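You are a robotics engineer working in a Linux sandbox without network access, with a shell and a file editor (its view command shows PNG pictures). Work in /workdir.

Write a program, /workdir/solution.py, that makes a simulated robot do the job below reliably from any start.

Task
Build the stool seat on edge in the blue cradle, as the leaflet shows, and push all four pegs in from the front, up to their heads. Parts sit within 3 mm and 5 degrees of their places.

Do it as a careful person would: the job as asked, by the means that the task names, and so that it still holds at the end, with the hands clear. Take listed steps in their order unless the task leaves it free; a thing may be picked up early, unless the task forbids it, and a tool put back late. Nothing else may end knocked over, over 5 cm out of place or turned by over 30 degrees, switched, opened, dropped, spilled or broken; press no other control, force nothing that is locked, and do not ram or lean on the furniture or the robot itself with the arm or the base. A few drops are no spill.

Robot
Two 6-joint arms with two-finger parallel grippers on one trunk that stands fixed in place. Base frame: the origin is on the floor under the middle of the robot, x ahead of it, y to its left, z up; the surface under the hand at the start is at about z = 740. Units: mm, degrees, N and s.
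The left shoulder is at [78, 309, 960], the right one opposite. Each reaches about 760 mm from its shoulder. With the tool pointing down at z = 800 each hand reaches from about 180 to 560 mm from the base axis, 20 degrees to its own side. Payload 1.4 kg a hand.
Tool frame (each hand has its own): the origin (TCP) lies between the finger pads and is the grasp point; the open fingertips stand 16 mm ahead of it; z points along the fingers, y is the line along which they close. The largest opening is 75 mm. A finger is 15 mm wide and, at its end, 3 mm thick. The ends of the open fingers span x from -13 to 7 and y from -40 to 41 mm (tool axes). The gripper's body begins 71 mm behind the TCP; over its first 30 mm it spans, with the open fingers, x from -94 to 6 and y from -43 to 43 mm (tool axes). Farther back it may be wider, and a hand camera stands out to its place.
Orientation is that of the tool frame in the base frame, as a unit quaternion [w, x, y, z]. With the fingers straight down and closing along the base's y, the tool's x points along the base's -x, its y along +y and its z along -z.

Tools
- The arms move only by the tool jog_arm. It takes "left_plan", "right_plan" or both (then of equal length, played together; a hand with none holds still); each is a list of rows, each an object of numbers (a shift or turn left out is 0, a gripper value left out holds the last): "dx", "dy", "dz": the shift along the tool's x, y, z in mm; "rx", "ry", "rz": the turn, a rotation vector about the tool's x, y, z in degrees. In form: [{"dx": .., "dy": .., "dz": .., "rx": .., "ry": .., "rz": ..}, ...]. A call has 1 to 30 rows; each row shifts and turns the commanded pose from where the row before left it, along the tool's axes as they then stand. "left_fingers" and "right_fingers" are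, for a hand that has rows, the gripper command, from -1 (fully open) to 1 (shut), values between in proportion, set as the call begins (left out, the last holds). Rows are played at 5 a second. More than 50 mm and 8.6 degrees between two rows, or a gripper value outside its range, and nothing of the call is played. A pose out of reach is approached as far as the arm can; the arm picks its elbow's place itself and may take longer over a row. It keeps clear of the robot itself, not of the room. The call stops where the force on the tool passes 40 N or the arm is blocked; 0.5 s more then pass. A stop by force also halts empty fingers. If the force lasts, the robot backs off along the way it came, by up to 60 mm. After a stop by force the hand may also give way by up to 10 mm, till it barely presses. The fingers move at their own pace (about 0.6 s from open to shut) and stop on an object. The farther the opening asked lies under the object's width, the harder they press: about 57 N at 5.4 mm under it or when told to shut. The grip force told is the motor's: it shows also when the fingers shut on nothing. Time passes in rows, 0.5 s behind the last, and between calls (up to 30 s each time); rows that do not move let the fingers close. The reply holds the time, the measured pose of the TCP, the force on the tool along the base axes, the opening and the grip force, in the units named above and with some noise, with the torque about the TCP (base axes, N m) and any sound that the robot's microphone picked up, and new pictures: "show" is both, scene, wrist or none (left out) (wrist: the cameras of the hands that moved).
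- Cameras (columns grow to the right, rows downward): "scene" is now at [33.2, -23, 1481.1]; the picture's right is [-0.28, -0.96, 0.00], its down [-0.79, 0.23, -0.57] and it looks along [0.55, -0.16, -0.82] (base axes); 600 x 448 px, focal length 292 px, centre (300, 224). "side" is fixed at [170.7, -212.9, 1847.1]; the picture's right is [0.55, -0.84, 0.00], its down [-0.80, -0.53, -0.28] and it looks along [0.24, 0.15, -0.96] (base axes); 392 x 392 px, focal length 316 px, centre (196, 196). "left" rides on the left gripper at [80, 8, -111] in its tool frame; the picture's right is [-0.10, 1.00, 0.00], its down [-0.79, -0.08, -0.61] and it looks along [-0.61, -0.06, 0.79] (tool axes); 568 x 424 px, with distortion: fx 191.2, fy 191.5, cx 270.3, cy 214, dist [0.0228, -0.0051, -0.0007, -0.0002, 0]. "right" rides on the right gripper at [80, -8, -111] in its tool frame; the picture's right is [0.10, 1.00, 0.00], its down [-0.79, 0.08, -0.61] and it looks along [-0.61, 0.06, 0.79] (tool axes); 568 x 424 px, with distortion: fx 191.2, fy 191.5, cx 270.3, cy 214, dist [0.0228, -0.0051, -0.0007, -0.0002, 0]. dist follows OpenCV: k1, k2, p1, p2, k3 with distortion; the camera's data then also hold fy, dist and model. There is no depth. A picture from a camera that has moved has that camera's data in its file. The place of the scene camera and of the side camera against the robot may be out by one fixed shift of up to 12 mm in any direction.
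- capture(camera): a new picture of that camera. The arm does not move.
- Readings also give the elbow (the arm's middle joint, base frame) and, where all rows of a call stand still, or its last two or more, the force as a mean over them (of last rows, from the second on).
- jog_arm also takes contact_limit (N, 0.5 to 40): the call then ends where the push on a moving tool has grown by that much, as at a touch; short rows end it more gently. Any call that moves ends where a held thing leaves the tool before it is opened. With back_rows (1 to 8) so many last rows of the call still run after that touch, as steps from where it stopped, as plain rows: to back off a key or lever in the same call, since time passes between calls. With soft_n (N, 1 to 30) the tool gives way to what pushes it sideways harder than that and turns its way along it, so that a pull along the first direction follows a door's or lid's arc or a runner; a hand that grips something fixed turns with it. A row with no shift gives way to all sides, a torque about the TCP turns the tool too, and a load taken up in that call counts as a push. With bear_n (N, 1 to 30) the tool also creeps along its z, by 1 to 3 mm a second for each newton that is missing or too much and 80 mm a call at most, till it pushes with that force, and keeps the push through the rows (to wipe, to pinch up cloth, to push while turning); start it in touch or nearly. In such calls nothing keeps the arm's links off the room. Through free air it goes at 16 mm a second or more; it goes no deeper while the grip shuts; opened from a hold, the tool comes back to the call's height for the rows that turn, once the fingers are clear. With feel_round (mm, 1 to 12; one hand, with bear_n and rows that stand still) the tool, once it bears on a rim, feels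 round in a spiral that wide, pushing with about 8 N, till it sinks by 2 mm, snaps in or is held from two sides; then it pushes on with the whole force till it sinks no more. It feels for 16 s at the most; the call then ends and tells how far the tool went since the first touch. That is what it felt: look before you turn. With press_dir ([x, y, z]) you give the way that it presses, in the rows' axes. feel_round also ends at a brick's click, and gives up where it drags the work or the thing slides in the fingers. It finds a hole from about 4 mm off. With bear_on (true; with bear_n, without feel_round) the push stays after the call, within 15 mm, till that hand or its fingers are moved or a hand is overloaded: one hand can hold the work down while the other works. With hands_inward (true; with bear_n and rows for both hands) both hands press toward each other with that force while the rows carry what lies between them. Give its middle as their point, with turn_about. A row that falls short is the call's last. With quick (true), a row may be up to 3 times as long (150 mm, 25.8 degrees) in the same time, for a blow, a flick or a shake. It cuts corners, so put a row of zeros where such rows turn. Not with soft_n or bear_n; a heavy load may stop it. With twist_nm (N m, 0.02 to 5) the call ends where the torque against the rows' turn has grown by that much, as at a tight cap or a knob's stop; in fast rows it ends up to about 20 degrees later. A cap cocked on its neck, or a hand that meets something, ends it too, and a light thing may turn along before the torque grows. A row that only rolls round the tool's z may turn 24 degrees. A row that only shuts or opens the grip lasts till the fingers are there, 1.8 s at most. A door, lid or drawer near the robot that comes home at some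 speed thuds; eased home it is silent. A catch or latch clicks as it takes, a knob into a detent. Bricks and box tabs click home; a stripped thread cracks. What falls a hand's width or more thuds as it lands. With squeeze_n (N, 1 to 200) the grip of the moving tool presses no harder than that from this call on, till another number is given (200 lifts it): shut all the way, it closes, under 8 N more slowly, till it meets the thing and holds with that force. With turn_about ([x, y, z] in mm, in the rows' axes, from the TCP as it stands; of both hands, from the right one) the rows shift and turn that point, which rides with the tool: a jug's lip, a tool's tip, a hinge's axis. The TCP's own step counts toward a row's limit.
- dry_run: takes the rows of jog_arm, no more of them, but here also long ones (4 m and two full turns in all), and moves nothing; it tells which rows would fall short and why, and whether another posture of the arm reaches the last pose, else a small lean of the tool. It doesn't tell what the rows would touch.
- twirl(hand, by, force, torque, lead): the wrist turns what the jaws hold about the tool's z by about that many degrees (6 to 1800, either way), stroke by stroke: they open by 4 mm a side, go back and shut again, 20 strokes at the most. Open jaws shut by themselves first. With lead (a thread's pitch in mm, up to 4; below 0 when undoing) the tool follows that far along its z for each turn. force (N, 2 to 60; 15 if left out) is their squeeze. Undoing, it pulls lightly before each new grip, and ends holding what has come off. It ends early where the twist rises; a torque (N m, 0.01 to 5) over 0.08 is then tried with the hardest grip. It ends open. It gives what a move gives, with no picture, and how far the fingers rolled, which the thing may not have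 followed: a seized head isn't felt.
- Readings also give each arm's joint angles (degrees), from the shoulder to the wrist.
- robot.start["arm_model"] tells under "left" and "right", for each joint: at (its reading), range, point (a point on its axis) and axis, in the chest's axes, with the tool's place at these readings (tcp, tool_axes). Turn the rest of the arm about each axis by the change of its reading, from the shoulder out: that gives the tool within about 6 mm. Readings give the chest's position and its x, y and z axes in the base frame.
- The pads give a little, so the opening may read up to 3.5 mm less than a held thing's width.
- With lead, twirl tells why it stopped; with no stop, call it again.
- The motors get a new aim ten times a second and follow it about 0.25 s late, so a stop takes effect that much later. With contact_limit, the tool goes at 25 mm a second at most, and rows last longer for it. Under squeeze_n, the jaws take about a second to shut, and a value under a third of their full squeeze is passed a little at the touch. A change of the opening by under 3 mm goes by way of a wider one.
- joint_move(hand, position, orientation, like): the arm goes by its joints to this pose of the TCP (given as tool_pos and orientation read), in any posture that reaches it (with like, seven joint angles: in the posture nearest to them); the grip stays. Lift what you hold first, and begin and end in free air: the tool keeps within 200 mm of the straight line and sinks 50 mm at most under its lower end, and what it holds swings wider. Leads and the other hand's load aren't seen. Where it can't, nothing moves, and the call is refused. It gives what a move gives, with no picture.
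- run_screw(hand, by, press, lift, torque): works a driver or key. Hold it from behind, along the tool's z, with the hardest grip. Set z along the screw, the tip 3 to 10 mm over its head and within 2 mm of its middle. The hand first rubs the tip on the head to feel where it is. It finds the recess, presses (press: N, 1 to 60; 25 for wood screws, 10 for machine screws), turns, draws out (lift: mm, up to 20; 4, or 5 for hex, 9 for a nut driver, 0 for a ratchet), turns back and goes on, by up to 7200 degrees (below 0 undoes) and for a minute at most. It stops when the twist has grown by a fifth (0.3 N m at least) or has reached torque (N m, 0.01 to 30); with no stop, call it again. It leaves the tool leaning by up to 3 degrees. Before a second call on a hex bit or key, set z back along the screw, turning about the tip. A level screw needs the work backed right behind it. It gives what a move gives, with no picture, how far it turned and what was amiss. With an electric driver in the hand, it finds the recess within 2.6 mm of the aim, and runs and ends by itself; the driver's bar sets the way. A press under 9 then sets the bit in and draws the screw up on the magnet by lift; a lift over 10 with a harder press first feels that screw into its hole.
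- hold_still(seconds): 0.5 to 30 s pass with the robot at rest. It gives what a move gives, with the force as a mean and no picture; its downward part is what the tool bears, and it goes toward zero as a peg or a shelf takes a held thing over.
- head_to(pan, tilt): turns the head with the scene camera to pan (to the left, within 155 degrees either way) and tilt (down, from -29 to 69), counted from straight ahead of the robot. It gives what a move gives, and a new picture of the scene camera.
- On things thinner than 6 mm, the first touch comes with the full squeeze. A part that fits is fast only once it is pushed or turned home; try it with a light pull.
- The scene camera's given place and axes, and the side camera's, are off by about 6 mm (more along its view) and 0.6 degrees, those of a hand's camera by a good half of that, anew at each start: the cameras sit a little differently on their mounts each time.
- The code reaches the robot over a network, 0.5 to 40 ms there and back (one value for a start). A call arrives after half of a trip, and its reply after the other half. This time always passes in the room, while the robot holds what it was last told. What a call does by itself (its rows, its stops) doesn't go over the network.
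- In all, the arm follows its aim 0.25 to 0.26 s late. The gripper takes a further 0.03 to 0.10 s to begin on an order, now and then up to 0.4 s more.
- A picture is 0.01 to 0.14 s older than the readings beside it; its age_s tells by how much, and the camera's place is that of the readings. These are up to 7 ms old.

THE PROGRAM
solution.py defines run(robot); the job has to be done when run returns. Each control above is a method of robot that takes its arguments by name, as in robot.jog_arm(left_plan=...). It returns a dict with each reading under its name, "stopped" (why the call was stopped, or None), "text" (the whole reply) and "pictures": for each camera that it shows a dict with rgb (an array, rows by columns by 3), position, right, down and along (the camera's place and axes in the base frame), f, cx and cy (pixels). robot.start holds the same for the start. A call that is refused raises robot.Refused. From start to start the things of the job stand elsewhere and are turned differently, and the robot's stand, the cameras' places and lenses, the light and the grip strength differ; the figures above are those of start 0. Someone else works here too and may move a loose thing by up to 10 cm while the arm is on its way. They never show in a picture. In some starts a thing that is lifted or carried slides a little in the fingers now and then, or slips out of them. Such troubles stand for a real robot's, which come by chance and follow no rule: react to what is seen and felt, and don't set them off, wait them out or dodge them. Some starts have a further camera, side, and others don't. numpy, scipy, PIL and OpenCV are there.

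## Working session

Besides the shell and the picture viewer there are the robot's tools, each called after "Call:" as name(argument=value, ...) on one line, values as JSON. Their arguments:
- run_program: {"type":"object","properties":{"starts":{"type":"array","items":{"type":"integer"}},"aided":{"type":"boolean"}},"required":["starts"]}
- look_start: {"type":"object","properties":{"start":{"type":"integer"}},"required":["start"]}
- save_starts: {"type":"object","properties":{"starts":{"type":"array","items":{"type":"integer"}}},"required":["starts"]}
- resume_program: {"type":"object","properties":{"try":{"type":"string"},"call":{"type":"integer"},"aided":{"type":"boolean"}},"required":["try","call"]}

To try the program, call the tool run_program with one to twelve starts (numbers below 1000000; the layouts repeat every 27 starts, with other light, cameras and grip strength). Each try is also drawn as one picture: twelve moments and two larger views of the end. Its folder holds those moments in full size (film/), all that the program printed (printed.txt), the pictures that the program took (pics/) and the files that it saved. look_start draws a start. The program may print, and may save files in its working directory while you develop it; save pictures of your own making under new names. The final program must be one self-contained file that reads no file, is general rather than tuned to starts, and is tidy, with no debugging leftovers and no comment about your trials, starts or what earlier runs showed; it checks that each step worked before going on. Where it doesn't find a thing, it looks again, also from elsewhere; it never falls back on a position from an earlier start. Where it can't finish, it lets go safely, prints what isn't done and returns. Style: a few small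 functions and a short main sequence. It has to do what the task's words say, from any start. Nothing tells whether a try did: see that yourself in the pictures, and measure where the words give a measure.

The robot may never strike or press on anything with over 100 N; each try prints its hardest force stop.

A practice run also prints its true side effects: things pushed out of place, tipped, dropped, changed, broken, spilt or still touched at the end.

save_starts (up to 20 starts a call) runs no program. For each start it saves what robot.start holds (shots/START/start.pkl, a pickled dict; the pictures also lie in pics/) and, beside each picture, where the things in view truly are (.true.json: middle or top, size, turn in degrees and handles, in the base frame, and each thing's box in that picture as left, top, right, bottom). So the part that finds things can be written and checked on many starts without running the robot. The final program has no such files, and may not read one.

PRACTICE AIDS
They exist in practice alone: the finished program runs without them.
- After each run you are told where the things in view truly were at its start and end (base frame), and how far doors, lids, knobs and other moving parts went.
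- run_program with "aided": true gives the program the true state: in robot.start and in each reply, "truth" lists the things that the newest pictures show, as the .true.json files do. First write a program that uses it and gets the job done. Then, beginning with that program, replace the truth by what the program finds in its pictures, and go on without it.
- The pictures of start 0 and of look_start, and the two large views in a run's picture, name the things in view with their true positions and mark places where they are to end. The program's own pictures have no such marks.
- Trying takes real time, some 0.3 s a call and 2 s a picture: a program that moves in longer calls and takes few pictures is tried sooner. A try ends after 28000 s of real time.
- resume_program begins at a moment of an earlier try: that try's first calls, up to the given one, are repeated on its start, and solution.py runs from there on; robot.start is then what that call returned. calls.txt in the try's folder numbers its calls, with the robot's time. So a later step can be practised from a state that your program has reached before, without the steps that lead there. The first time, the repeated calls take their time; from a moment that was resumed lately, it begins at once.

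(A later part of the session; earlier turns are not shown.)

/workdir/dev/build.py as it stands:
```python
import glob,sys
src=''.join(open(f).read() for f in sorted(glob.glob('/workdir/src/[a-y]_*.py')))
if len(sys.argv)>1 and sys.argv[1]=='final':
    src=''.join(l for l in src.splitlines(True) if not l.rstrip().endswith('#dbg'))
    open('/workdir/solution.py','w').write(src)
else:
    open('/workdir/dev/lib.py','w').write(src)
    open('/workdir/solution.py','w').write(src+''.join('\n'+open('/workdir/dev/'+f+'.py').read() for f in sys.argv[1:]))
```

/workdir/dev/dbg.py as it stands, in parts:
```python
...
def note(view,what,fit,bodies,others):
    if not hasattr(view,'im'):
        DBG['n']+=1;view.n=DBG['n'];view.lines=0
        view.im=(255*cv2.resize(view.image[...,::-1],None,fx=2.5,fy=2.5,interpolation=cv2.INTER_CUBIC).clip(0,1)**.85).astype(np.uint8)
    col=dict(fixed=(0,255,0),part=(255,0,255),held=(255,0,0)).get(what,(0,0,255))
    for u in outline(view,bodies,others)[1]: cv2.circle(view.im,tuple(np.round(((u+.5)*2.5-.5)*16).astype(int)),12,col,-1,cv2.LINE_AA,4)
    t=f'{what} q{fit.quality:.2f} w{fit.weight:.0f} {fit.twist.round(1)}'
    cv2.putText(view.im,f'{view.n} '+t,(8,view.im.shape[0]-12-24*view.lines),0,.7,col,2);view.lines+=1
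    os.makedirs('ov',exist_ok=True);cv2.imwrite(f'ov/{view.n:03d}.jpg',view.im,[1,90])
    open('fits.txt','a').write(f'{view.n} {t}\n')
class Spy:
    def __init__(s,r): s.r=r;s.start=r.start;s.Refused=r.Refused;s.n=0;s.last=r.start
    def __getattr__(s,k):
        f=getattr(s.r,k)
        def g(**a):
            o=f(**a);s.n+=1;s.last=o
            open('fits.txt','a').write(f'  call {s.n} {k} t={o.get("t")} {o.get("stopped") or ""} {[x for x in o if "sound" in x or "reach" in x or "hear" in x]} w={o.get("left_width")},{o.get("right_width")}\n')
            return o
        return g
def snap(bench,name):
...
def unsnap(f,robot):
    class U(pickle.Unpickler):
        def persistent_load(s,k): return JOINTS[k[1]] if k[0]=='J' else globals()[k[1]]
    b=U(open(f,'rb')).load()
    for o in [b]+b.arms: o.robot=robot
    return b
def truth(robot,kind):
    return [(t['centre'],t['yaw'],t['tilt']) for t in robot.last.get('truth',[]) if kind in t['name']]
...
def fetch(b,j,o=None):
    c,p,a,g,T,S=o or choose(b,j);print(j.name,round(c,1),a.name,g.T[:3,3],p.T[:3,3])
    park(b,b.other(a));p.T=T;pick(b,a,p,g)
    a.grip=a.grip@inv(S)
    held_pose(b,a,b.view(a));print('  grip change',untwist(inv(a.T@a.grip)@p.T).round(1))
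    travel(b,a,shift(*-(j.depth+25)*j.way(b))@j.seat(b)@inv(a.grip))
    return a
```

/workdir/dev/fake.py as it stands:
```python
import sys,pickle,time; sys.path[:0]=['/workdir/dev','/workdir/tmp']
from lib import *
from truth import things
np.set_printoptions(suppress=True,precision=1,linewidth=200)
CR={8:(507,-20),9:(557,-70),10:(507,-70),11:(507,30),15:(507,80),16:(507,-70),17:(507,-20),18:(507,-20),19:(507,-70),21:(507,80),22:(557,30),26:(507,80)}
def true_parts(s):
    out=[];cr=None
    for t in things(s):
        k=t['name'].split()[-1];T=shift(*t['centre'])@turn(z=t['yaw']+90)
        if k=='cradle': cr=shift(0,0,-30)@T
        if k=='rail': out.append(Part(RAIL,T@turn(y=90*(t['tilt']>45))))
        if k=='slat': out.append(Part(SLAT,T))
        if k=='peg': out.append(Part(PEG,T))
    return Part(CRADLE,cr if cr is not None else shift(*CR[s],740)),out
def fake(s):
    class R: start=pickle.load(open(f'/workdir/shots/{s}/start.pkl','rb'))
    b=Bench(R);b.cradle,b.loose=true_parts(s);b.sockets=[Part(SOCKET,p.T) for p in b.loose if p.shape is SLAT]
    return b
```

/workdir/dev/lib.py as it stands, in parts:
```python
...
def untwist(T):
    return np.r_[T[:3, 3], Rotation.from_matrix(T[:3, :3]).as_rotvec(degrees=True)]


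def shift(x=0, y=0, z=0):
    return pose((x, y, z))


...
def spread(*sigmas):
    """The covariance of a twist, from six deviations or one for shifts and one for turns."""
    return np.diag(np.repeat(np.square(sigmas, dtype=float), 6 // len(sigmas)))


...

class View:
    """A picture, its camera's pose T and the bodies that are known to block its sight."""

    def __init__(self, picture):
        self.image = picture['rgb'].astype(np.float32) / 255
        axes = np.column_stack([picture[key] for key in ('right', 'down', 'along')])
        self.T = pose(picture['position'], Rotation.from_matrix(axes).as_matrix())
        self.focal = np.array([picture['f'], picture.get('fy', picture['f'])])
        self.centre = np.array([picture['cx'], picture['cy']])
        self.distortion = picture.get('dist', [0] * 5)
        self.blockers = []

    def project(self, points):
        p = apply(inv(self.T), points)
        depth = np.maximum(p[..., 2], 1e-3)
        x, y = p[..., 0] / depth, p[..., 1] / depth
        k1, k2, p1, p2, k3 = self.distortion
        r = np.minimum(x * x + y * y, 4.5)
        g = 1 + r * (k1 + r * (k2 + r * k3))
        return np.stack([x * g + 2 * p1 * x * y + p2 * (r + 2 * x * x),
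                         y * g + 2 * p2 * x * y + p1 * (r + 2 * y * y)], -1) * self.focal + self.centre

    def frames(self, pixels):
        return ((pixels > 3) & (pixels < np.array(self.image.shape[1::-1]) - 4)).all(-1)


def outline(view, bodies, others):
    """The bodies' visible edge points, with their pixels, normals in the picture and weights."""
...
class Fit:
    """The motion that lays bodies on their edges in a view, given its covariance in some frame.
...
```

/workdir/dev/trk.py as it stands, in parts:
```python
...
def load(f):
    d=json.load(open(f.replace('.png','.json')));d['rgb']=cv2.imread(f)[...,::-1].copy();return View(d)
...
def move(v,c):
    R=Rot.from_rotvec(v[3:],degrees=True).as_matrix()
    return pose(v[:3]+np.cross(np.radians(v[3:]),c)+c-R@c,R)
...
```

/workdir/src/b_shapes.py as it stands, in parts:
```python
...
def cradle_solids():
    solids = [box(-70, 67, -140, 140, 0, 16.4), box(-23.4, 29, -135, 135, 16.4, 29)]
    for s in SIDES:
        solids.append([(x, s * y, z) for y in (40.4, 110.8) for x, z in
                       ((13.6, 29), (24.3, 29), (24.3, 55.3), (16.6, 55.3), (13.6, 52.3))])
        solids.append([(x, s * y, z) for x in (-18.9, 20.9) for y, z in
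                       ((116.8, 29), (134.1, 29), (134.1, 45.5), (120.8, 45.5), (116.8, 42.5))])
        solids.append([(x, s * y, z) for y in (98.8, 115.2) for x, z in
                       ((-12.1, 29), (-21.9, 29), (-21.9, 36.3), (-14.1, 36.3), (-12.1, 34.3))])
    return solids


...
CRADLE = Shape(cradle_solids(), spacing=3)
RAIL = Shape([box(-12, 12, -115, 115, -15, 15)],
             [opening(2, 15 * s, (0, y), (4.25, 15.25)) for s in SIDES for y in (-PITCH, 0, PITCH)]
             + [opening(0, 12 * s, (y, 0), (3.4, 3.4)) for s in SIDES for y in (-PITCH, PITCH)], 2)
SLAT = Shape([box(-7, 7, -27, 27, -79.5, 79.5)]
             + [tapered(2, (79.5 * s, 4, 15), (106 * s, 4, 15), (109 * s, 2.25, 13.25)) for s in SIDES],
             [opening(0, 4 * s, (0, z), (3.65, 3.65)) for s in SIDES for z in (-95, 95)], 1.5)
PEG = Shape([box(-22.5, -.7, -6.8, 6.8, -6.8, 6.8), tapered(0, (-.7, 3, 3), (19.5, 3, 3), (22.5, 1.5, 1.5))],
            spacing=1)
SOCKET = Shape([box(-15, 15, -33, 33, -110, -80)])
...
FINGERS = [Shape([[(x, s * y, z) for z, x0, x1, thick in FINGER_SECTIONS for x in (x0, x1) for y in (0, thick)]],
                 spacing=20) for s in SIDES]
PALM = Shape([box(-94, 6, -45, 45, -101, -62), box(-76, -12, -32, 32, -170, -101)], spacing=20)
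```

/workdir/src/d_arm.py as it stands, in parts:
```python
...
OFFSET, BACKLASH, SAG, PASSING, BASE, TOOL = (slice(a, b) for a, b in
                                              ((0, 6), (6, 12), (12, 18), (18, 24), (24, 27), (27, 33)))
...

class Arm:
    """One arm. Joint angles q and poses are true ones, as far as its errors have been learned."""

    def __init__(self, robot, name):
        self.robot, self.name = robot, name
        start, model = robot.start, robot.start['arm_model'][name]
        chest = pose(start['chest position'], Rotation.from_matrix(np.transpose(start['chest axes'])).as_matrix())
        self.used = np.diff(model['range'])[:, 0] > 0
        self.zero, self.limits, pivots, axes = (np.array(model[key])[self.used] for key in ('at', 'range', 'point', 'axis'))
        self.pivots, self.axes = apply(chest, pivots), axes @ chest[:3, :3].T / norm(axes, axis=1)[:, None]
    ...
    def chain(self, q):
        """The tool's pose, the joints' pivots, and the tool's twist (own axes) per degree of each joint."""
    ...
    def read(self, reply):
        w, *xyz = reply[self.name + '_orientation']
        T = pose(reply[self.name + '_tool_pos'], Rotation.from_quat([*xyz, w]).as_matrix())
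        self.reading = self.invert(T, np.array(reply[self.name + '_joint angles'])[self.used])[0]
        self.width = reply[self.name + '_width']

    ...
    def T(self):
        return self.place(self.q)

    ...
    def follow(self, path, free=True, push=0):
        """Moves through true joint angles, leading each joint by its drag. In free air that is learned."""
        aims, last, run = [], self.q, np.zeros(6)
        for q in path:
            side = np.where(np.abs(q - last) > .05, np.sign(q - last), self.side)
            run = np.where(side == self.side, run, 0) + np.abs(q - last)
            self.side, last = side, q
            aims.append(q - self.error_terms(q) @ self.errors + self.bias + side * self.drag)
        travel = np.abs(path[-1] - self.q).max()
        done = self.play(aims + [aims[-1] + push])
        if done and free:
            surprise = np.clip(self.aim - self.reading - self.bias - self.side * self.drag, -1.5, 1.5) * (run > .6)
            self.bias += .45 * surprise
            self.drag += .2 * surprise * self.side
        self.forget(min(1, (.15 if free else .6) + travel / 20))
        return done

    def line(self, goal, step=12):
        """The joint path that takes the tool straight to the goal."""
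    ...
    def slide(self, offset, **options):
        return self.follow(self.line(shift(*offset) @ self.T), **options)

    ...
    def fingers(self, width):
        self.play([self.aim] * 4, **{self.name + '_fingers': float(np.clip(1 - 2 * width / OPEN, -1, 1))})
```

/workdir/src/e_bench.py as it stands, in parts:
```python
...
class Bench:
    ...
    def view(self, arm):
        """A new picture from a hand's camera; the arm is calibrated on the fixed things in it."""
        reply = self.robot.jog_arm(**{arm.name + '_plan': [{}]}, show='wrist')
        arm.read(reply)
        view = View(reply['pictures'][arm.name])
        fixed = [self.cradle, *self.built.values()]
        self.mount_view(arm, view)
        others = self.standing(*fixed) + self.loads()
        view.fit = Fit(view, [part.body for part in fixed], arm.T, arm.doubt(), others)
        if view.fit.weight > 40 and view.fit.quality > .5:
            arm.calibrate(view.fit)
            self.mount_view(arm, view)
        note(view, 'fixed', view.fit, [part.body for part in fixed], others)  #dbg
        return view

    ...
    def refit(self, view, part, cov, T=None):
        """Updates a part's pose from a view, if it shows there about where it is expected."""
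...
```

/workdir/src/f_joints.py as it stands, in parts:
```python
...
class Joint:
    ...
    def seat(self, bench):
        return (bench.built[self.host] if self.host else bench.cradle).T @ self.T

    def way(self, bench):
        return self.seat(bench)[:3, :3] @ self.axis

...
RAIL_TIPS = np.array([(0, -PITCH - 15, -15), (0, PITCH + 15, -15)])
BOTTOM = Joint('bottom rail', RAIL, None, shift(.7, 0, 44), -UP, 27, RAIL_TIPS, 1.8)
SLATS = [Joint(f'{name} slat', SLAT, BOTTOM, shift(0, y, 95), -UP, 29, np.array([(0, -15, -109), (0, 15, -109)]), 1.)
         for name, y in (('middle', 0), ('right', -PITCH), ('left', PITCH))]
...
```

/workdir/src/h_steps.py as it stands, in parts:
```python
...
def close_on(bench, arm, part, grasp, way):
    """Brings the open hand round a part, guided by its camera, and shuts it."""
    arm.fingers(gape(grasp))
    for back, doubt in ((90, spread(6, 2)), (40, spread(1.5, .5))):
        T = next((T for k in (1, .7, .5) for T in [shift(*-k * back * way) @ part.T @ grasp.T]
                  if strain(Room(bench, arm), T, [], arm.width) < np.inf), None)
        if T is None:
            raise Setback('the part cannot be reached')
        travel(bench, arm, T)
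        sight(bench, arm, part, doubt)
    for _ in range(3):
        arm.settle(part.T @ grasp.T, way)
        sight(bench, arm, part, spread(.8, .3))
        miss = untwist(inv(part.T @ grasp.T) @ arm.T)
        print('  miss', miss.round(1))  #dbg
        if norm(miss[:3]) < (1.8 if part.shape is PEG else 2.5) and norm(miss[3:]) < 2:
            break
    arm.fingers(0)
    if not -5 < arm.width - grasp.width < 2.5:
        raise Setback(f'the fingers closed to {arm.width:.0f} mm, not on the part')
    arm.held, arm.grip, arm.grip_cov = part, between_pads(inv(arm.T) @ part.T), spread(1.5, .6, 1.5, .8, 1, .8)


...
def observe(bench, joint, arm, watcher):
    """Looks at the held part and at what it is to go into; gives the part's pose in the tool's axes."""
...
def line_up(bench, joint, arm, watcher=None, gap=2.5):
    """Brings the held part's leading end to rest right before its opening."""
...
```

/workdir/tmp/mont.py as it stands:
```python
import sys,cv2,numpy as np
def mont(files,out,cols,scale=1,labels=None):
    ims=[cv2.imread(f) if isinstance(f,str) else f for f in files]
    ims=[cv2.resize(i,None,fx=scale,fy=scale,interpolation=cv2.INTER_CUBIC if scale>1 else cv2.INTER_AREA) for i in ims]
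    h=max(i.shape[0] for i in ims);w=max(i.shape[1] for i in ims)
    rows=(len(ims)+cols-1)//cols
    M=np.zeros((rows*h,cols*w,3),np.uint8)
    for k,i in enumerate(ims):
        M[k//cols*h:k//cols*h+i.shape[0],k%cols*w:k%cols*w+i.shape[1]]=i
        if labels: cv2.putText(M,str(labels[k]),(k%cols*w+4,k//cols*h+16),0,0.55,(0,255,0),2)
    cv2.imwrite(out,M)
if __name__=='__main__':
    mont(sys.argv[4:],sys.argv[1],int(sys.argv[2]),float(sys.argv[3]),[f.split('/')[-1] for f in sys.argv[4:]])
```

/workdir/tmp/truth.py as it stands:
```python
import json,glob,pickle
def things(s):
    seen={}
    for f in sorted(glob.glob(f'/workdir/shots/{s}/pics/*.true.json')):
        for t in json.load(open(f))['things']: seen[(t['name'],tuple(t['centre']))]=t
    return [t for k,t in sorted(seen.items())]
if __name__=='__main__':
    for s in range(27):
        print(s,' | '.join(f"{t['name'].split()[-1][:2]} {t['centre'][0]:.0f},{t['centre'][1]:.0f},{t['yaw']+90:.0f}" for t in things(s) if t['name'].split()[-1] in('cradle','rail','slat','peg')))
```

View /workdir/tmp/m.png

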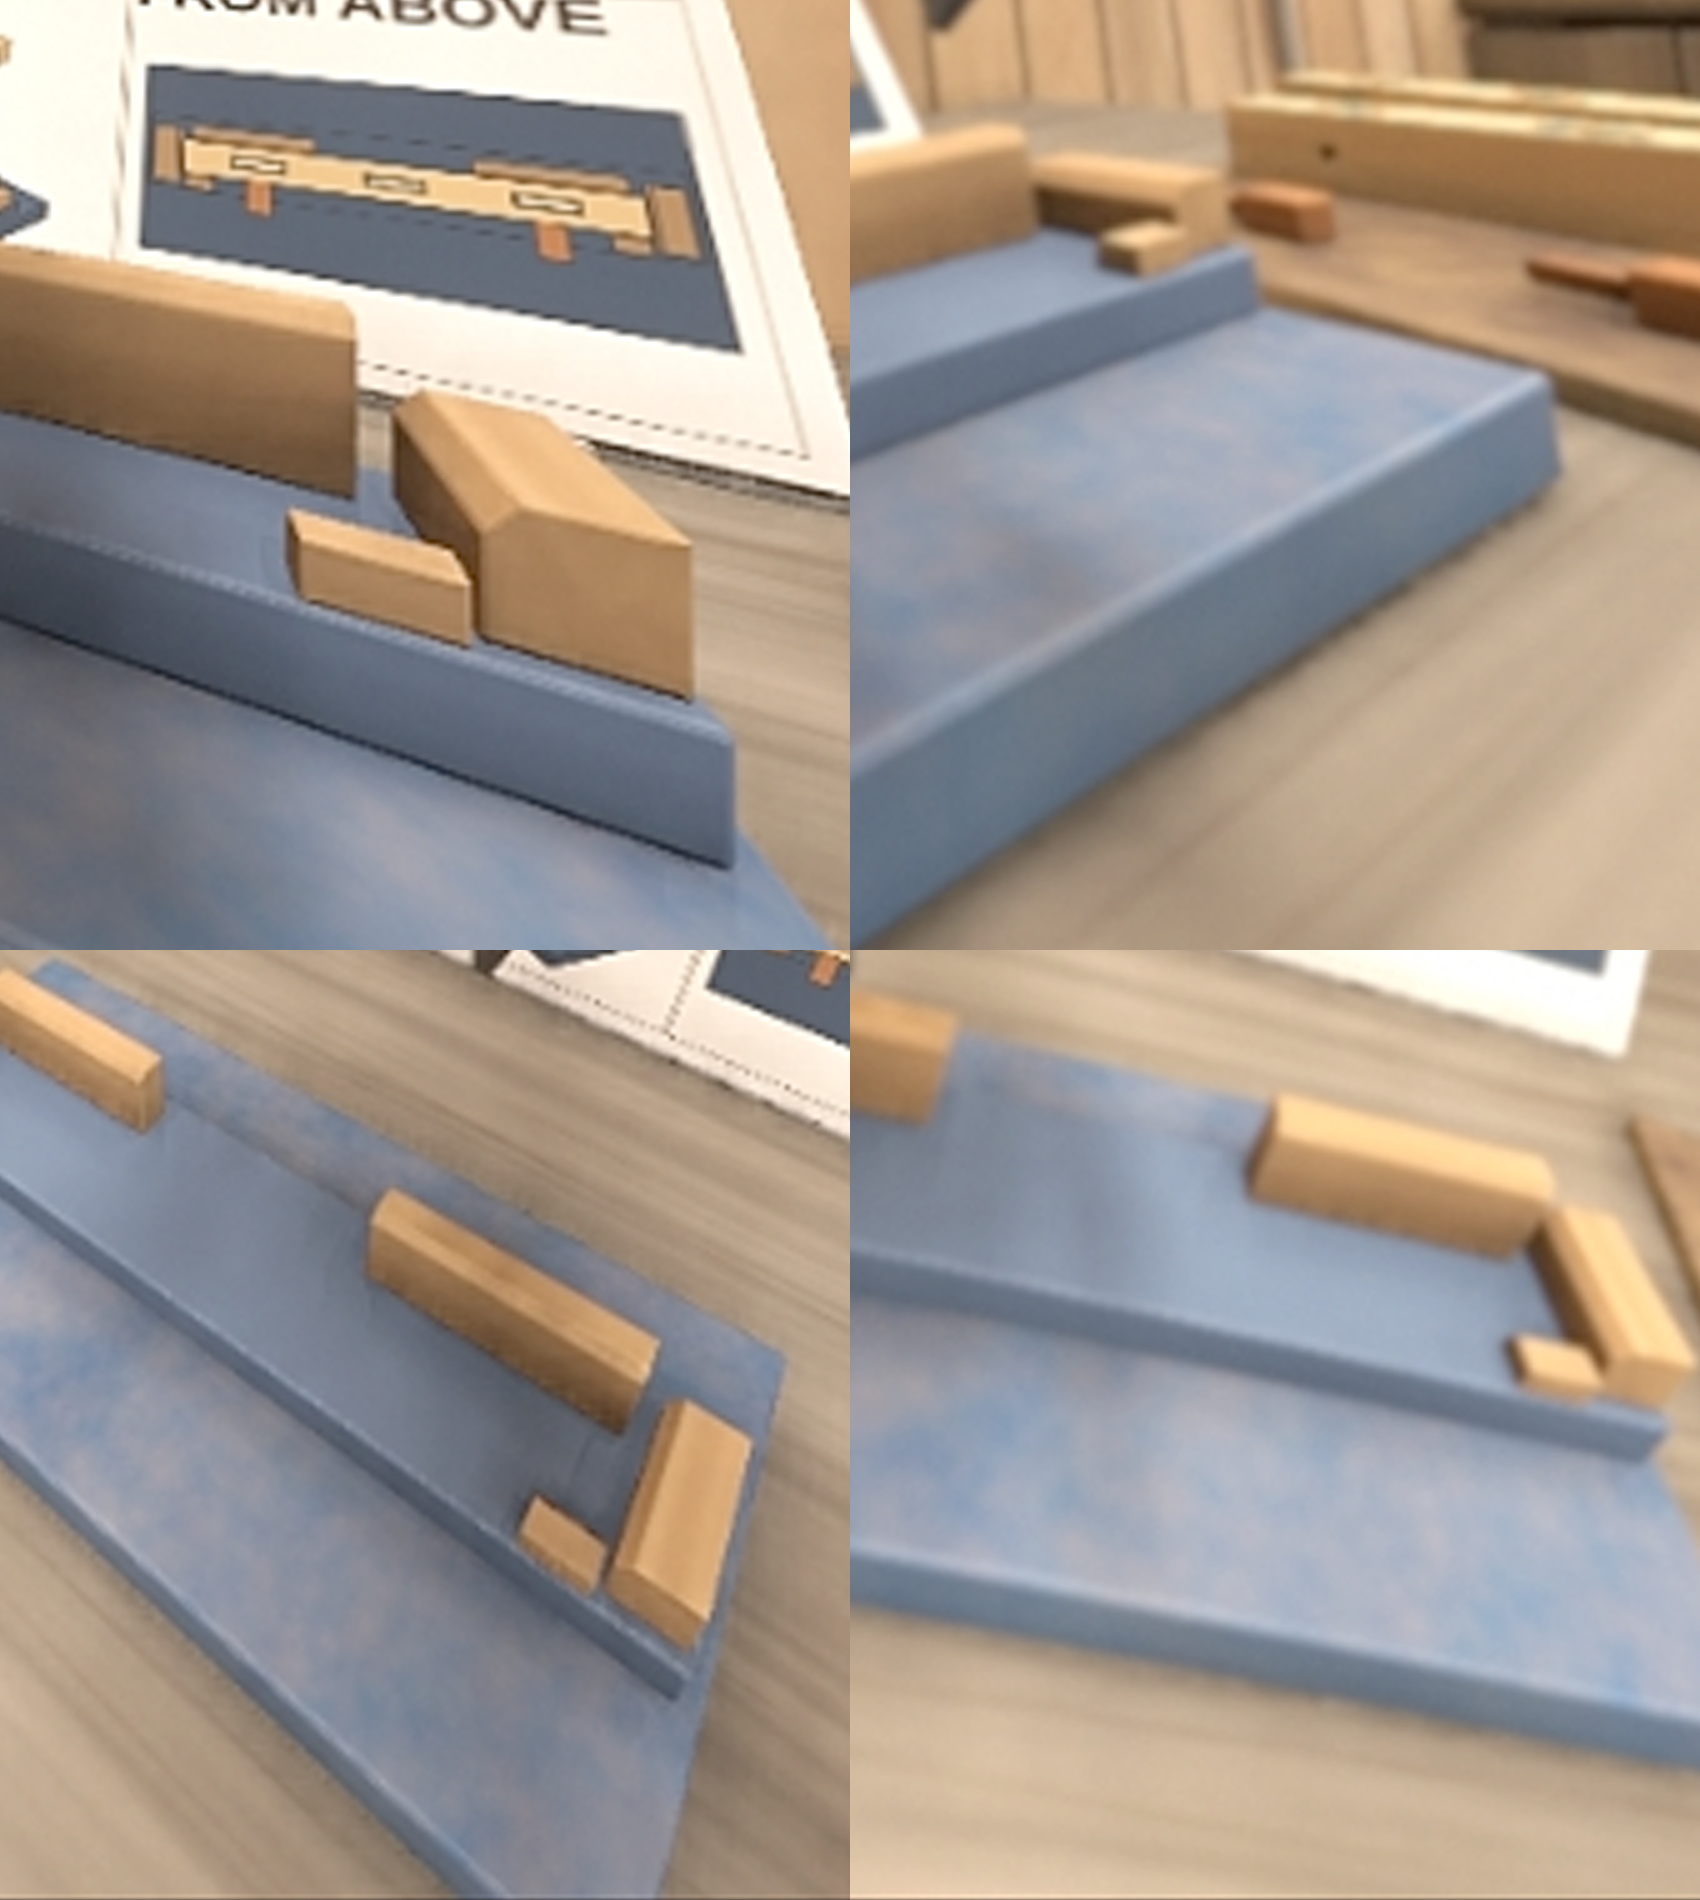

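```bash
cd /workdir; python3 - <<'E'
p='src/b_shapes.py';s=open(p).read()
s=s.replace("    return solids\n","    return [np.add(solid, (-.7, 0, 4.8)) for solid in solids]\n")
open(p,'w').write(s)
p='src/f_joints.py';s=open(p).read()
s=s.replace("shift(.7, 0, 44)","shift(0, 0, 49)")
open(p,'w').write(s)
p='src/h_steps.py';s=open(p).read()
s=s.replace("spread(1.5, .6, 1.5, .8, 1, .8)","spread(1.5, .6, 1.5, 2.5, 1, 1)")
open(p,'w').write(s)
p='src/e_bench.py';s=open(p).read()
s=s.replace("        fixed = [self.cradle, *self.built.values()]\n","        view.arm = arm  #dbg\n        fixed = [self.cradle, *self.built.values()]\n")
open(p,'w').write(s)
p='src/d_arm.py';s=open(p).read()
s=s.replace("        if done and free:\n","        jlog(self, path, run, free)  #dbg\n        if done and free:\n")
open(p,'w').write(s)
p='dev/dbg.py';s=open(p).read()
s=s.replace("    col=dict(","""    nm={id(s):n for n,s in dict(RAIL=RAIL,SLAT=SLAT,PEG=PEG,CRADLE=CRADLE,SOCKET=SOCKET,PALM=PALM,F0=FINGERS[0],F1=FINGERS[1]).items()};enc=lambda B:[(nm.get(id(s)),T) for s,T in B]
    a=getattr(view,'arm',None)
    rec=dict(n=view.n,what=what,T=view.T,focal=view.focal,centre=view.centre,dist=view.distortion,bodies=enc(bodies),others=enc(others),blockers=enc(view.blockers),q=fit.quality,w=fit.weight,twist=fit.twist,cov=fit.cov)
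    if view.lines==0: rec['jpg']=cv2.imencode('.png',(view.image*255+.5).astype(np.uint8))[1]
    if a: rec.update(arm=a.name,reading=a.reading,side=a.side,aim=a.aim,mount=a.mount,load=a.held is not None)
    pickle.dump(rec,open('views.pkl','ab'))
    col=dict(""")
s=s.replace("class Spy:","""def jlog(a,path,run,free):
    e=a.q-path[-1];J=a.chain(a.q)[2]
    pickle.dump(dict(arm=a.name,q=a.q,lead=a.aim-a.reading,side=a.side,run=run,free=free,e=e,n=len(path),last=path[-1]-path[-2] if len(path)>1 else 0*e,load=a.held is not None),open('joints.pkl','ab'))
    open('fits.txt','a').write(f'     {a.name[0]} e={e.round(2)} side={a.side.astype(int)} run={run.round(1)} -> {(a.T[:3,:3]@(J@e)[:3]).round(1)}\\n')
class Spy:""")
open(p,'w').write(s)
E
cat > dev/x2.py <<'E'
def run(robot):
    robot=Spy(robot);b=unsnap('/workdir/runs/010_start1/snap_bottom.pkl',robot)
    for a in b.arms: a.errors[BASE]+=[-.7,0,4.8]
    b.built[BOTTOM].T=BOTTOM.seat(b)
    for j in SLATS:
        a=fetch(b,j);snap(b,j.name.split()[0])
        grip=line_up(b,j,a);way=j.way(b)
        for d in(8,10,12,6):
            a.follow(a.line(shift(*d*way)@a.T,3),free=False)
            grip=observe(b,j,a,None);print('push',untwist(inv(j.seat(b))@a.T@grip).round(1),robot.last[a.name+'_ft_force'],[t for t in truth(robot,'slat') if t[0][1]<150][-1:])
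        a.fingers(a.width+8);p=a.held;a.held=None;a.slide(-60*a.T[:3,2])
        b.built[j]=p;b.refit(b.view(a),p,spread(3,1));print('seat',untwist(inv(j.seat(b))@p.T))
    snap(b,'slats')
E
python3 dev/build.py dbg x2; tail -3 runs/010_start1/calls.txt | cut -c1-200
```

```text
46 89.0 s jog_arm
47 91.1 s jog_arm
48 91.8 s jog_arm
```

Call:
resume_program(try="010_start1", call=48, aided=true)

```text
start 1: the program crashed; ended at 106 s after 6 calls; force stops 0; side effects: none; picture: runs/011_start1/film.png
truly, at the start (base frame, mm): seat slat middle [431.0, 316.0, 859.0], turned -83.0 degrees; seat slat middle [511.0, 326.0, 859.0], turned -83.0 degrees; seat slat middle [590.0, 335.0, 859.0], turned -83.0 degrees; mortised rail middle [481.0, -316.0, 764.0], turned -13.0 degrees; square peg middle [474.0, 211.0, 756.0], turned -83.0 degrees; square peg middle [448.0, -237.0, 756.0], turned -103.0 degrees; mortised rail middle [514.0, -384.0, 764.0], turned -22.0 degrees; square peg middle [573.0, 222.0, 756.0], turned -83.0 degrees; square peg middle [546.0, -258.0, 756.0], turned -103.0 degrees; seat cradle middle [507.0, -20.0, 770.0], turned -90.0 degrees; parts board middle [482.0, -311.0, 744.0], turned -103.0 degrees; parts board middle [516.0, 281.0, 759.0], turned -83.0 degrees
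truly, at the end (base frame, mm): seat slat middle [431.0, 316.0, 859.0], turned -83.0 degrees; seat slat middle [511.0, 326.0, 859.0], turned -83.0 degrees; seat slat middle [590.0, 335.0, 859.0], turned -83.0 degrees; mortised rail middle [481.0, -316.0, 764.0], turned -13.0 degrees; square peg middle [474.0, 211.0, 756.0], turned -83.0 degrees; square peg middle [448.0, -237.0, 756.0], turned -103.0 degrees; mortised rail middle [507.0, -20.0, 789.0], turned 90.0 degrees; square peg middle [573.0, 222.0, 756.0], turned -83.0 degrees; square peg middle [546.0, -258.0, 756.0], turned -103.0 degrees; parts board middle [516.0, 281.0, 759.0], turned -83.0 degrees; seat cradle middle [507.0, -20.0, 770.0], turned -90.0 degrees; parts board middle [482.0, -311.0, 744.0], turned -103.0 degrees
middle slat 2.8 left [ -4.   0. -25.] [431. 316. 859.]
Traceback (most recent call last):
  File "solution.py", line 966, in run
    a=fetch(b,j);snap(b,j.name.split()[0])
  File "solution.py", line 955, in fetch
    park(b,b.other(a));p.T=T;pick(b,a,p,g)
                             ~~~~^^^^^^^^^
  File "solution.py", line 829, in pick
    close_on(bench, arm, part, grasp, way_in(part.T, grasp, part.shape))
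    ~~~~~~~~^^^^^^^^^^^^^^^^^^^^^^^^^^^^^^^^^^^^^^^^^^^^^^^^^^^^^^^^^^^^
  File "solution.py", line 807, in close_on
    sight(bench, arm, part, doubt)
    ~~~~~^^^^^^^^^^^^^^^^^^^^^^^^^
  File "solution.py", line 795, in sight
    raise Setback('the part is not where it was')
<run_path>.Setback: the part is not where it was
```

```bash
cd /workdir/runs/011_start1; cat fits.txt; python3 ../../tmp/mont.py ../../tmp/m.png 2 0.7 ov/*.jpg
```

```text
  call 1 jog_arm t=96.3  [] w=75.0,37.6
     r e=[ 0.07 -1.03  0.6  -0.08 -0.03 -0.01] side=[-1 -1  1  1  1  1] run=[70.  50.6 40.  20.3 17.  26.8] -> [-1.9  2.   1.8]
  call 2 jog_arm t=97.7  [] w=75.0,37.6
  call 3 jog_arm t=103.3  [] w=75.0,37.6
     l e=[-0.02  0.78 -0.01 -0.32 -0.4  -0.23] side=[ 1  1  1 -1 -1  1] run=[ 39.2  13.   73.4 128.3   0.3  33.9] -> [-0.6 -0.9 -2.9]
  call 4 jog_arm t=104.0  [] w=75.0,37.6
1 fixed q0.45 w254 [ 1.3  0.7 -2.3  0.1  0.4 -0.2]
1 part q0.58 w169 [-0.7  1.3  4.1  0.1  0.2  0.4]
  call 5 jog_arm t=105.3  [] w=75.0,37.6
     l e=[ 0.1  -0.86  0.01  0.37  0.14  0.27] side=[-1  1 -1 -1  1  1] run=[0.6 6.  4.  2.  0.5 0. ] -> [ 0.7 -0.4  3.4]
  call 6 jog_arm t=106.1  [] w=75.0,37.6
2 fixed q0.40 w191 [-0.7  0.5 -2.8  0.2  0.2 -0.1]
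2 part q0.44 w179 [ 1.9 -1.1 -0.5  0.1  0.1  0. ]
```

View /workdir/tmp/m.png

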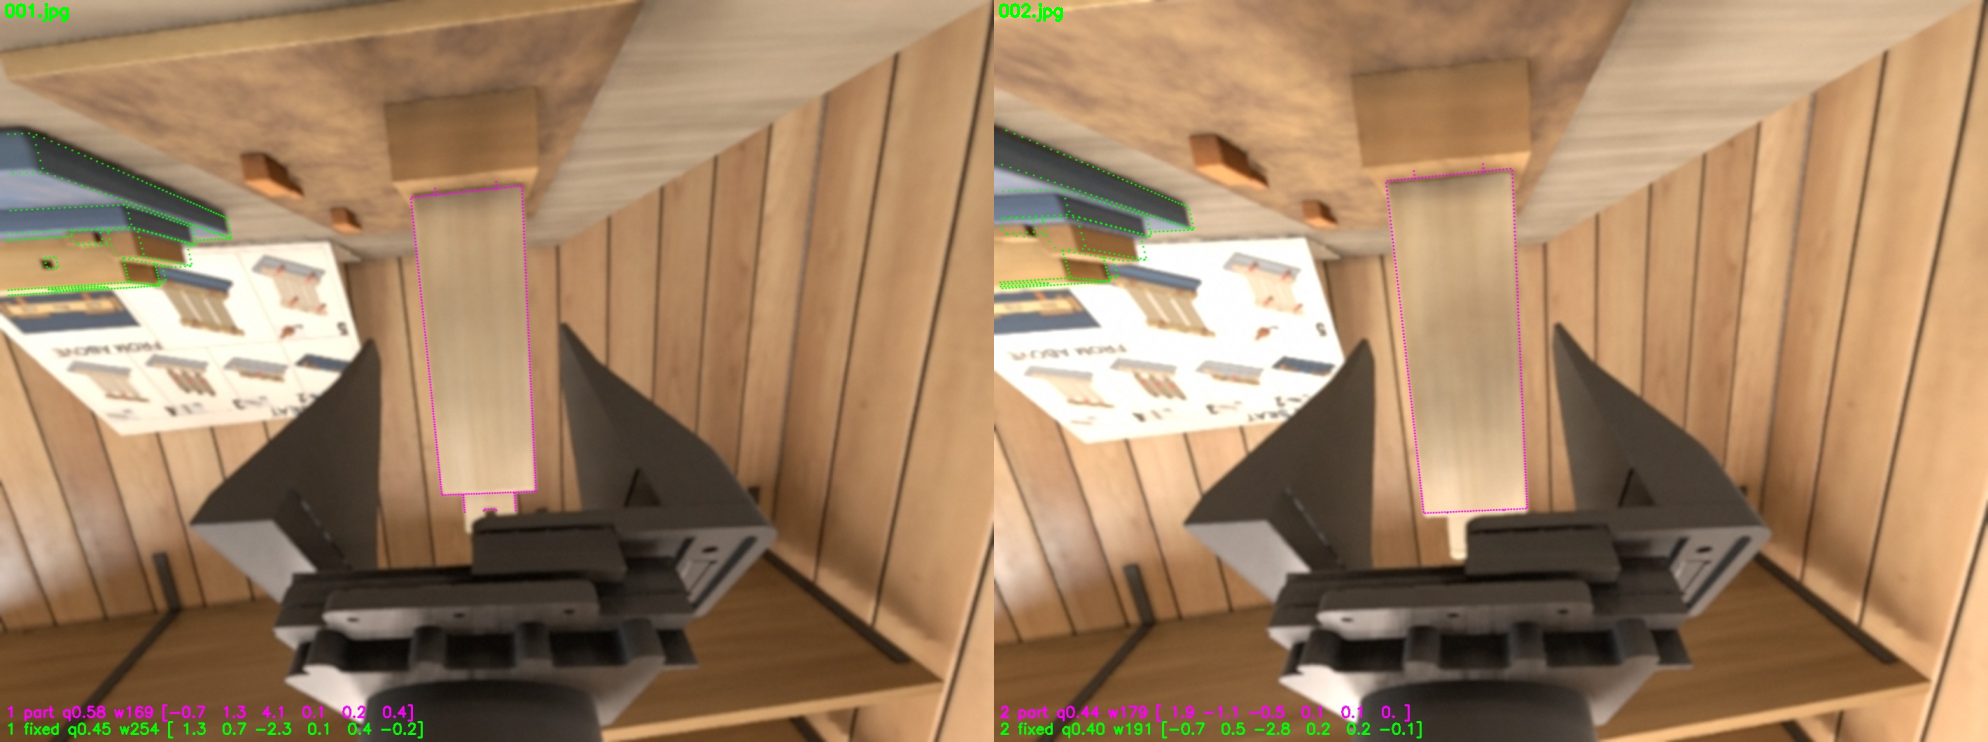

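```bash
cd /workdir; cat > tmp/blur.py <<'E'
import sys; sys.path[:0]=['dev']
from fake import *
np.set_printoptions(precision=2)
out=[]
for s in range(27):
    st=pickle.load(open(f'/workdir/shots/{s}/start.pkl','rb'));r=[]
    for h in('left','right','scene','side'):
        im=st['pictures'][h]['rgb'].astype(np.float32);g=im.mean(2)
        def grad(x): return np.hypot(*np.gradient(x))
        a=grad(cv2.GaussianBlur(g,(0,0),.5));b=grad(cv2.GaussianBlur(g,(0,0),2))
        m=(b>np.percentile(b,95))&(a>=cv2.dilate(a,np.ones((3,3)))*.9)
        ratio=np.median(a[m]/b[m])
        lap=np.abs(cv2.filter2D(g,-1,np.outer([1,-2,1],[1,-2,1]).astype(np.float32)))
        r.append(f'{h[:2]} {ratio:.2f} n{np.median(lap)/6/.6745:.2f} m{g.mean():.0f}')
    print(s,*r)
E
python3 tmp/blur.py
```

```text
0 le 2.08 n0.74 m133 ri 2.33 n0.74 m123 sc 3.29 n1.15 m125 si 3.22 n1.32 m140
1 le 1.98 n0.74 m126 ri 2.79 n0.99 m126 sc 3.11 n1.15 m119 si 3.10 n1.24 m115
2 le 2.41 n0.74 m112 ri 2.62 n0.82 m135 sc 2.61 n0.82 m118 si 3.69 n1.65 m121
3 le 2.25 n0.74 m112 ri 3.02 n1.24 m145 sc 2.97 n0.99 m111 si 3.13 n1.24 m124
4 le 2.70 n0.82 m138 ri 2.29 n0.74 m133 sc 3.38 n1.24 m131 si 3.50 n1.40 m119
5 le 2.36 n0.82 m138 ri 2.69 n0.91 m136 sc 3.12 n1.32 m123 si 3.53 n1.40 m125
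6 le 2.11 n0.66 m117 ri 1.97 n0.66 m124 sc 2.83 n0.99 m122 si 3.48 n1.48 m118
7 le 2.84 n0.82 m114 ri 2.59 n0.82 m120 sc 3.01 n0.99 m106 si 3.15 n1.24 m113
8 le 2.25 n0.74 m129 ri 1.97 n0.66 m124 sc 2.65 n0.91 m127 si 2.92 n1.07 m124
9 le 2.26 n0.74 m122 ri 1.97 n0.74 m125 sc 2.84 n0.99 m117 si 2.83 n0.99 m119
10 le 2.69 n0.82 m130 ri 2.57 n0.82 m146 sc 3.21 n1.32 m125 si 3.04 n1.15 m122
11 le 2.50 n0.74 m129 ri 2.02 n0.66 m131 sc 2.75 n0.91 m123 si 3.14 n1.32 m135
12 le 2.24 n0.66 m110 ri 2.02 n0.74 m137 sc 2.78 n0.99 m126 si 3.28 n1.40 m129
13 le 2.89 n0.91 m139 ri 2.79 n0.91 m143 sc 2.95 n0.99 m129 si 2.76 n0.99 m143
14 le 2.07 n0.66 m94 ri 2.04 n0.66 m108 sc 2.78 n0.91 m107 si 3.16 n1.15 m113
15 le 2.66 n0.74 m118 ri 2.39 n0.74 m98 sc 3.44 n1.24 m129 si 3.00 n1.15 m130
16 le 2.18 n0.66 m96 ri 2.41 n0.74 m107 sc 3.44 n1.32 m117 si 3.49 n1.40 m109
17 le 2.62 n0.74 m98 ri 2.21 n0.74 m114 sc 2.73 n0.91 m118 si 2.83 n0.99 m116
18 le 2.33 n0.74 m121 ri 2.47 n0.82 m125 sc 2.76 n0.99 m125 si 2.77 n0.91 m116
19 le 2.35 n0.74 m100 ri 2.81 n0.91 m112 sc 3.39 n1.24 m112 si 3.75 n1.56 m113
20 le 2.10 n0.66 m125 ri 2.43 n0.74 m120 sc 3.15 n1.15 m118 si 3.43 n1.48 m120
21 le 2.46 n0.82 m132 ri 2.06 n0.66 m113 sc 3.36 n1.32 m121 si 4.05 n1.56 m114
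22 le 2.37 n0.74 m122 ri 2.18 n0.74 m121 sc 2.73 n0.91 m111 si 3.10 n1.24 m134
23 le 1.95 n0.66 m135 ri 2.66 n0.82 m124 sc 3.10 n1.07 m128 si 2.73 n0.91 m133
24 le 2.63 n0.74 m91 ri 2.28 n0.74 m112 sc 2.89 n0.99 m113 si 3.04 n1.07 m109
25 le 2.95 n0.99 m123 ri 2.76 n0.91 m121 sc 2.85 n0.91 m113 si 3.34 n1.56 m127
26 le 2.44 n0.74 m128 ri 2.63 n0.82 m126 sc 2.88 n1.07 m127 si 2.72 n0.91 m133
```

```bash
cd /workdir; python3 - <<'E'
p='src/c_tracker.py';s=open(p).read()
s=s.replace('''class View:
''','''def sharpened(image):
    """The picture, crisped up as far as it takes to give all cameras about the same sharpness."""
    def slopes(picture, blur):
        return np.hypot(*np.gradient(cv2.GaussianBlur(picture.mean(2), (0, 0), blur)))

    detail, broad, fine = image - cv2.GaussianBlur(image, (0, 0), 1.3), slopes(image, 2), slopes(image, .5)
    edges = (broad > np.percentile(broad, 95)) & (fine >= .9 * cv2.dilate(fine, np.ones((3, 3))))
    return (image + float(np.clip(2.4 * (2.8 - np.median(fine[edges] / broad[edges])), 0, 2.5)) * detail).clip(0)


class View:
''')
s=s.replace("self.image = picture['rgb'].astype(np.float32) / 255","self.image = sharpened(picture['rgb'].astype(np.float32) / 255)\n        self.raw = picture['rgb']  #dbg")
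open(p,'w').write(s)
p='dev/dbg.py';s=open(p).read()
s=s.replace("cv2.imencode('.png',(view.image*255+.5).astype(np.uint8))[1]","cv2.imencode('.png',view.raw)[1]")
open(p,'w').write(s)
E
cat > dev/replay.py <<'E'
import sys,pickle,time; sys.path[:0]=['/workdir/dev','/workdir/tmp']
import lib
from lib import *
from mont import mont
np.set_printoptions(suppress=True,precision=2,linewidth=200)
SH=dict(RAIL=RAIL,SLAT=SLAT,PEG=PEG,CRADLE=CRADLE,SOCKET=SOCKET,PALM=PALM,F0=FINGERS[0],F1=FINGERS[1])
def loadall(f):
    out=[];h=open(f,'rb')
    while True:
        try: out.append(pickle.load(h))
        except EOFError: return out
def records(run,want=lambda r:True):
    raw={};out=[]
    for r in loadall(f'/workdir/runs/{run}/views.pkl'):
        if 'jpg' in r: raw[r['n']]=r['jpg']
        if not want(r): continue
        T=r['T'];v=View(dict(rgb=cv2.imdecode(raw[r['n']],1),position=T[:3,3],right=T[:3,0],down=T[:3,1],along=T[:3,2],f=r['focal'][0],fy=r['focal'][1],cx=r['centre'][0],cy=r['centre'][1],dist=r['dist']))
        r['names']=[n for n,T in r['bodies']];r['run']=run
        for k in('bodies','others','blockers'): r[k]=[(SH[n],T) for n,T in r[k] if n]
        v.blockers=r['blockers'];r['view']=v;out.append(r)
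    return out
def draw(v,bodies,others=(),s=3,im=None,col=(0,255,0),crop=None):
    if im is None: im=(255*cv2.resize(v.image[...,::-1],None,fx=s,fy=s,interpolation=cv2.INTER_CUBIC).clip(0,1)**.85).astype(np.uint8)
    px=outline(v,bodies,others)[1]
    for u in px: cv2.circle(im,tuple(np.round(((u+.5)*s-.5)*16).astype(int)),12,col,-1,cv2.LINE_AA,4)
    if crop:
        c=np.clip((px.mean(0)*s).astype(int),crop,np.array(im.shape[1::-1])-crop);im=im[c[1]-crop:c[1]+crop,c[0]-crop:c[0]+crop]
    return im
E
python3 dev/build.py; python3 - <<'E'
import sys; sys.path[:0]=['dev']
from replay import *
ims=[]
for r in records('011_start1'):
    v=r['view'];f=Fit(v,r['bodies'],r['bodies'][0][1],spread(3,1),r['others']);print(r['what'],round(r['q'],2),round(f.quality,2),f.twist)
    if r['what']=='part':
        ims.append(draw(v,[(s,f.move@T) for s,T in r['bodies']],r['others'],s=2))
        print([round(Fit(v,[(SLAT,r['bodies'][0][1]@shift(0,y,0))],r['bodies'][0][1],spread(3,1),r['others']).quality,2) for y in(-100,-80,-40,-25,25,40,80,100,130)])
mont(ims,'tmp/m.png',2,.8)
E
```

```text
fixed 0.45 0.6 [-5.07  1.61  1.28 -0.44  0.67  0.08]
part 0.58 0.7 [-0.03 -0.03 -0.11 -0.03 -0.09  0.  ]
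[np.float64(0.34), np.float64(0.26), np.float64(0.34), np.float64(0.3), np.float64(0.31), np.float64(0.39), np.float64(0.35), np.float64(0.33), np.float64(0.46)]
fixed 0.4 0.58 [ 4.74 -5.27 -1.5   0.17  0.98 -0.42]
part 0.44 0.61 [ 1.67 -0.42  1.09 -0.3   0.   -0.5 ]
[np.float64(0.33), np.float64(0.27), np.float64(0.3), np.float64(0.35), np.float64(0.3), np.float64(0.31), np.float64(0.33), np.float64(0.43), np.float64(0.47)]
```

View /workdir/tmp/m.png

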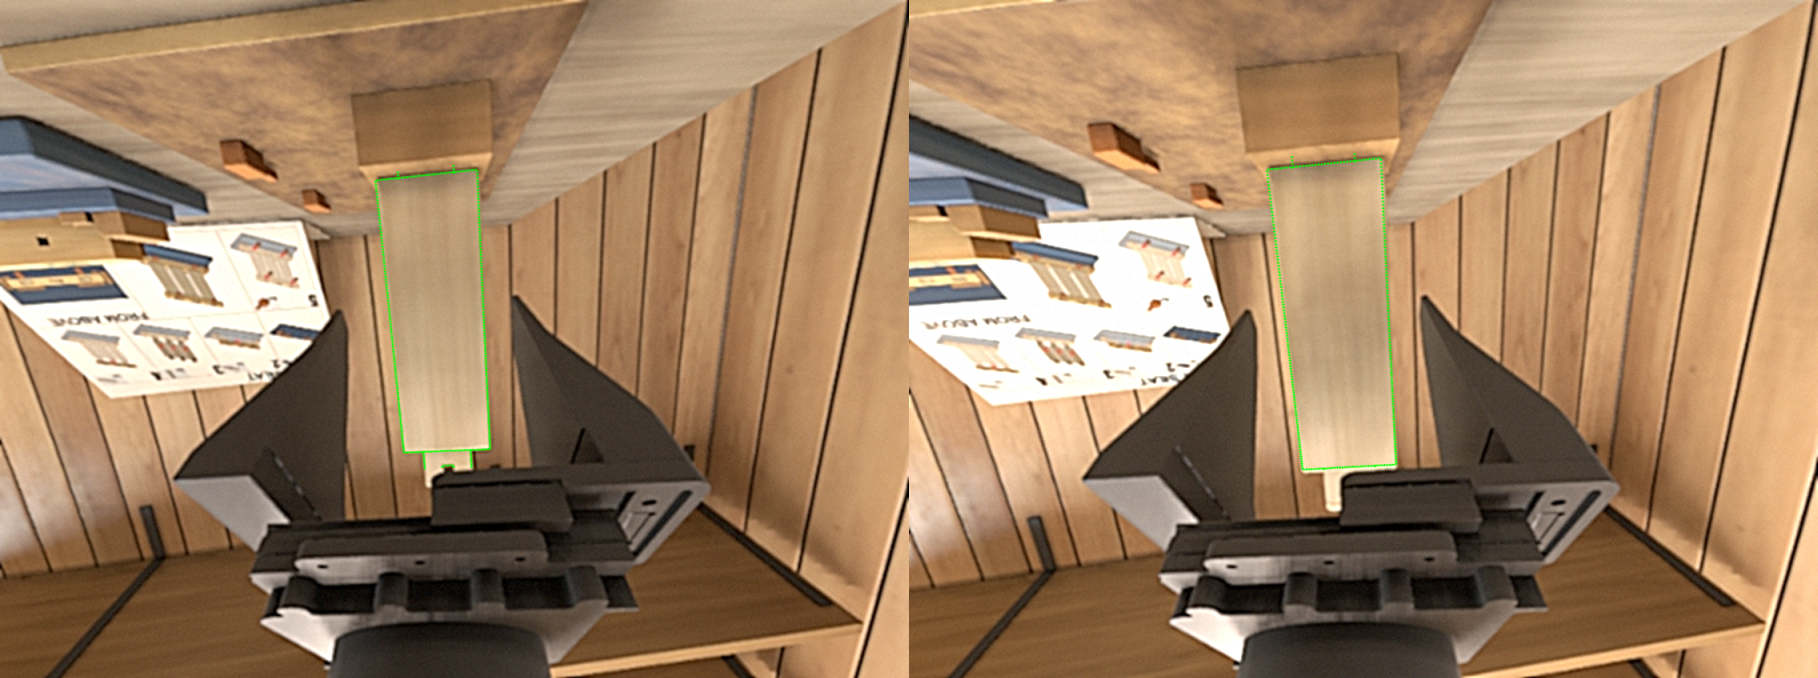

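```bash
cd /workdir; python3 - <<'E'
p='src/d_arm.py';s=open(p).read()
s=s.replace("""        aims, last, run = [], self.q, np.zeros(6)
        for q in path:
""","""        aims, last, run = [], self.q, np.zeros(6)
        path = eased([last, *path])
        for q in path:
""")
s=s.replace('''class Arm:
''','''def eased(path):
    """The path without its first point, and slowing down at its end."""
    path = list(path)
    for k in range(2):
        if np.abs(path[-1] - path[-2]).max() > .6:
            path.insert(-1, .3 * path[-2] + .7 * path[-1])
    return path[1:]


class Arm:
''')
open(p,'w').write(s)
E
python3 dev/build.py dbg x2
```

```text
(no output)
```

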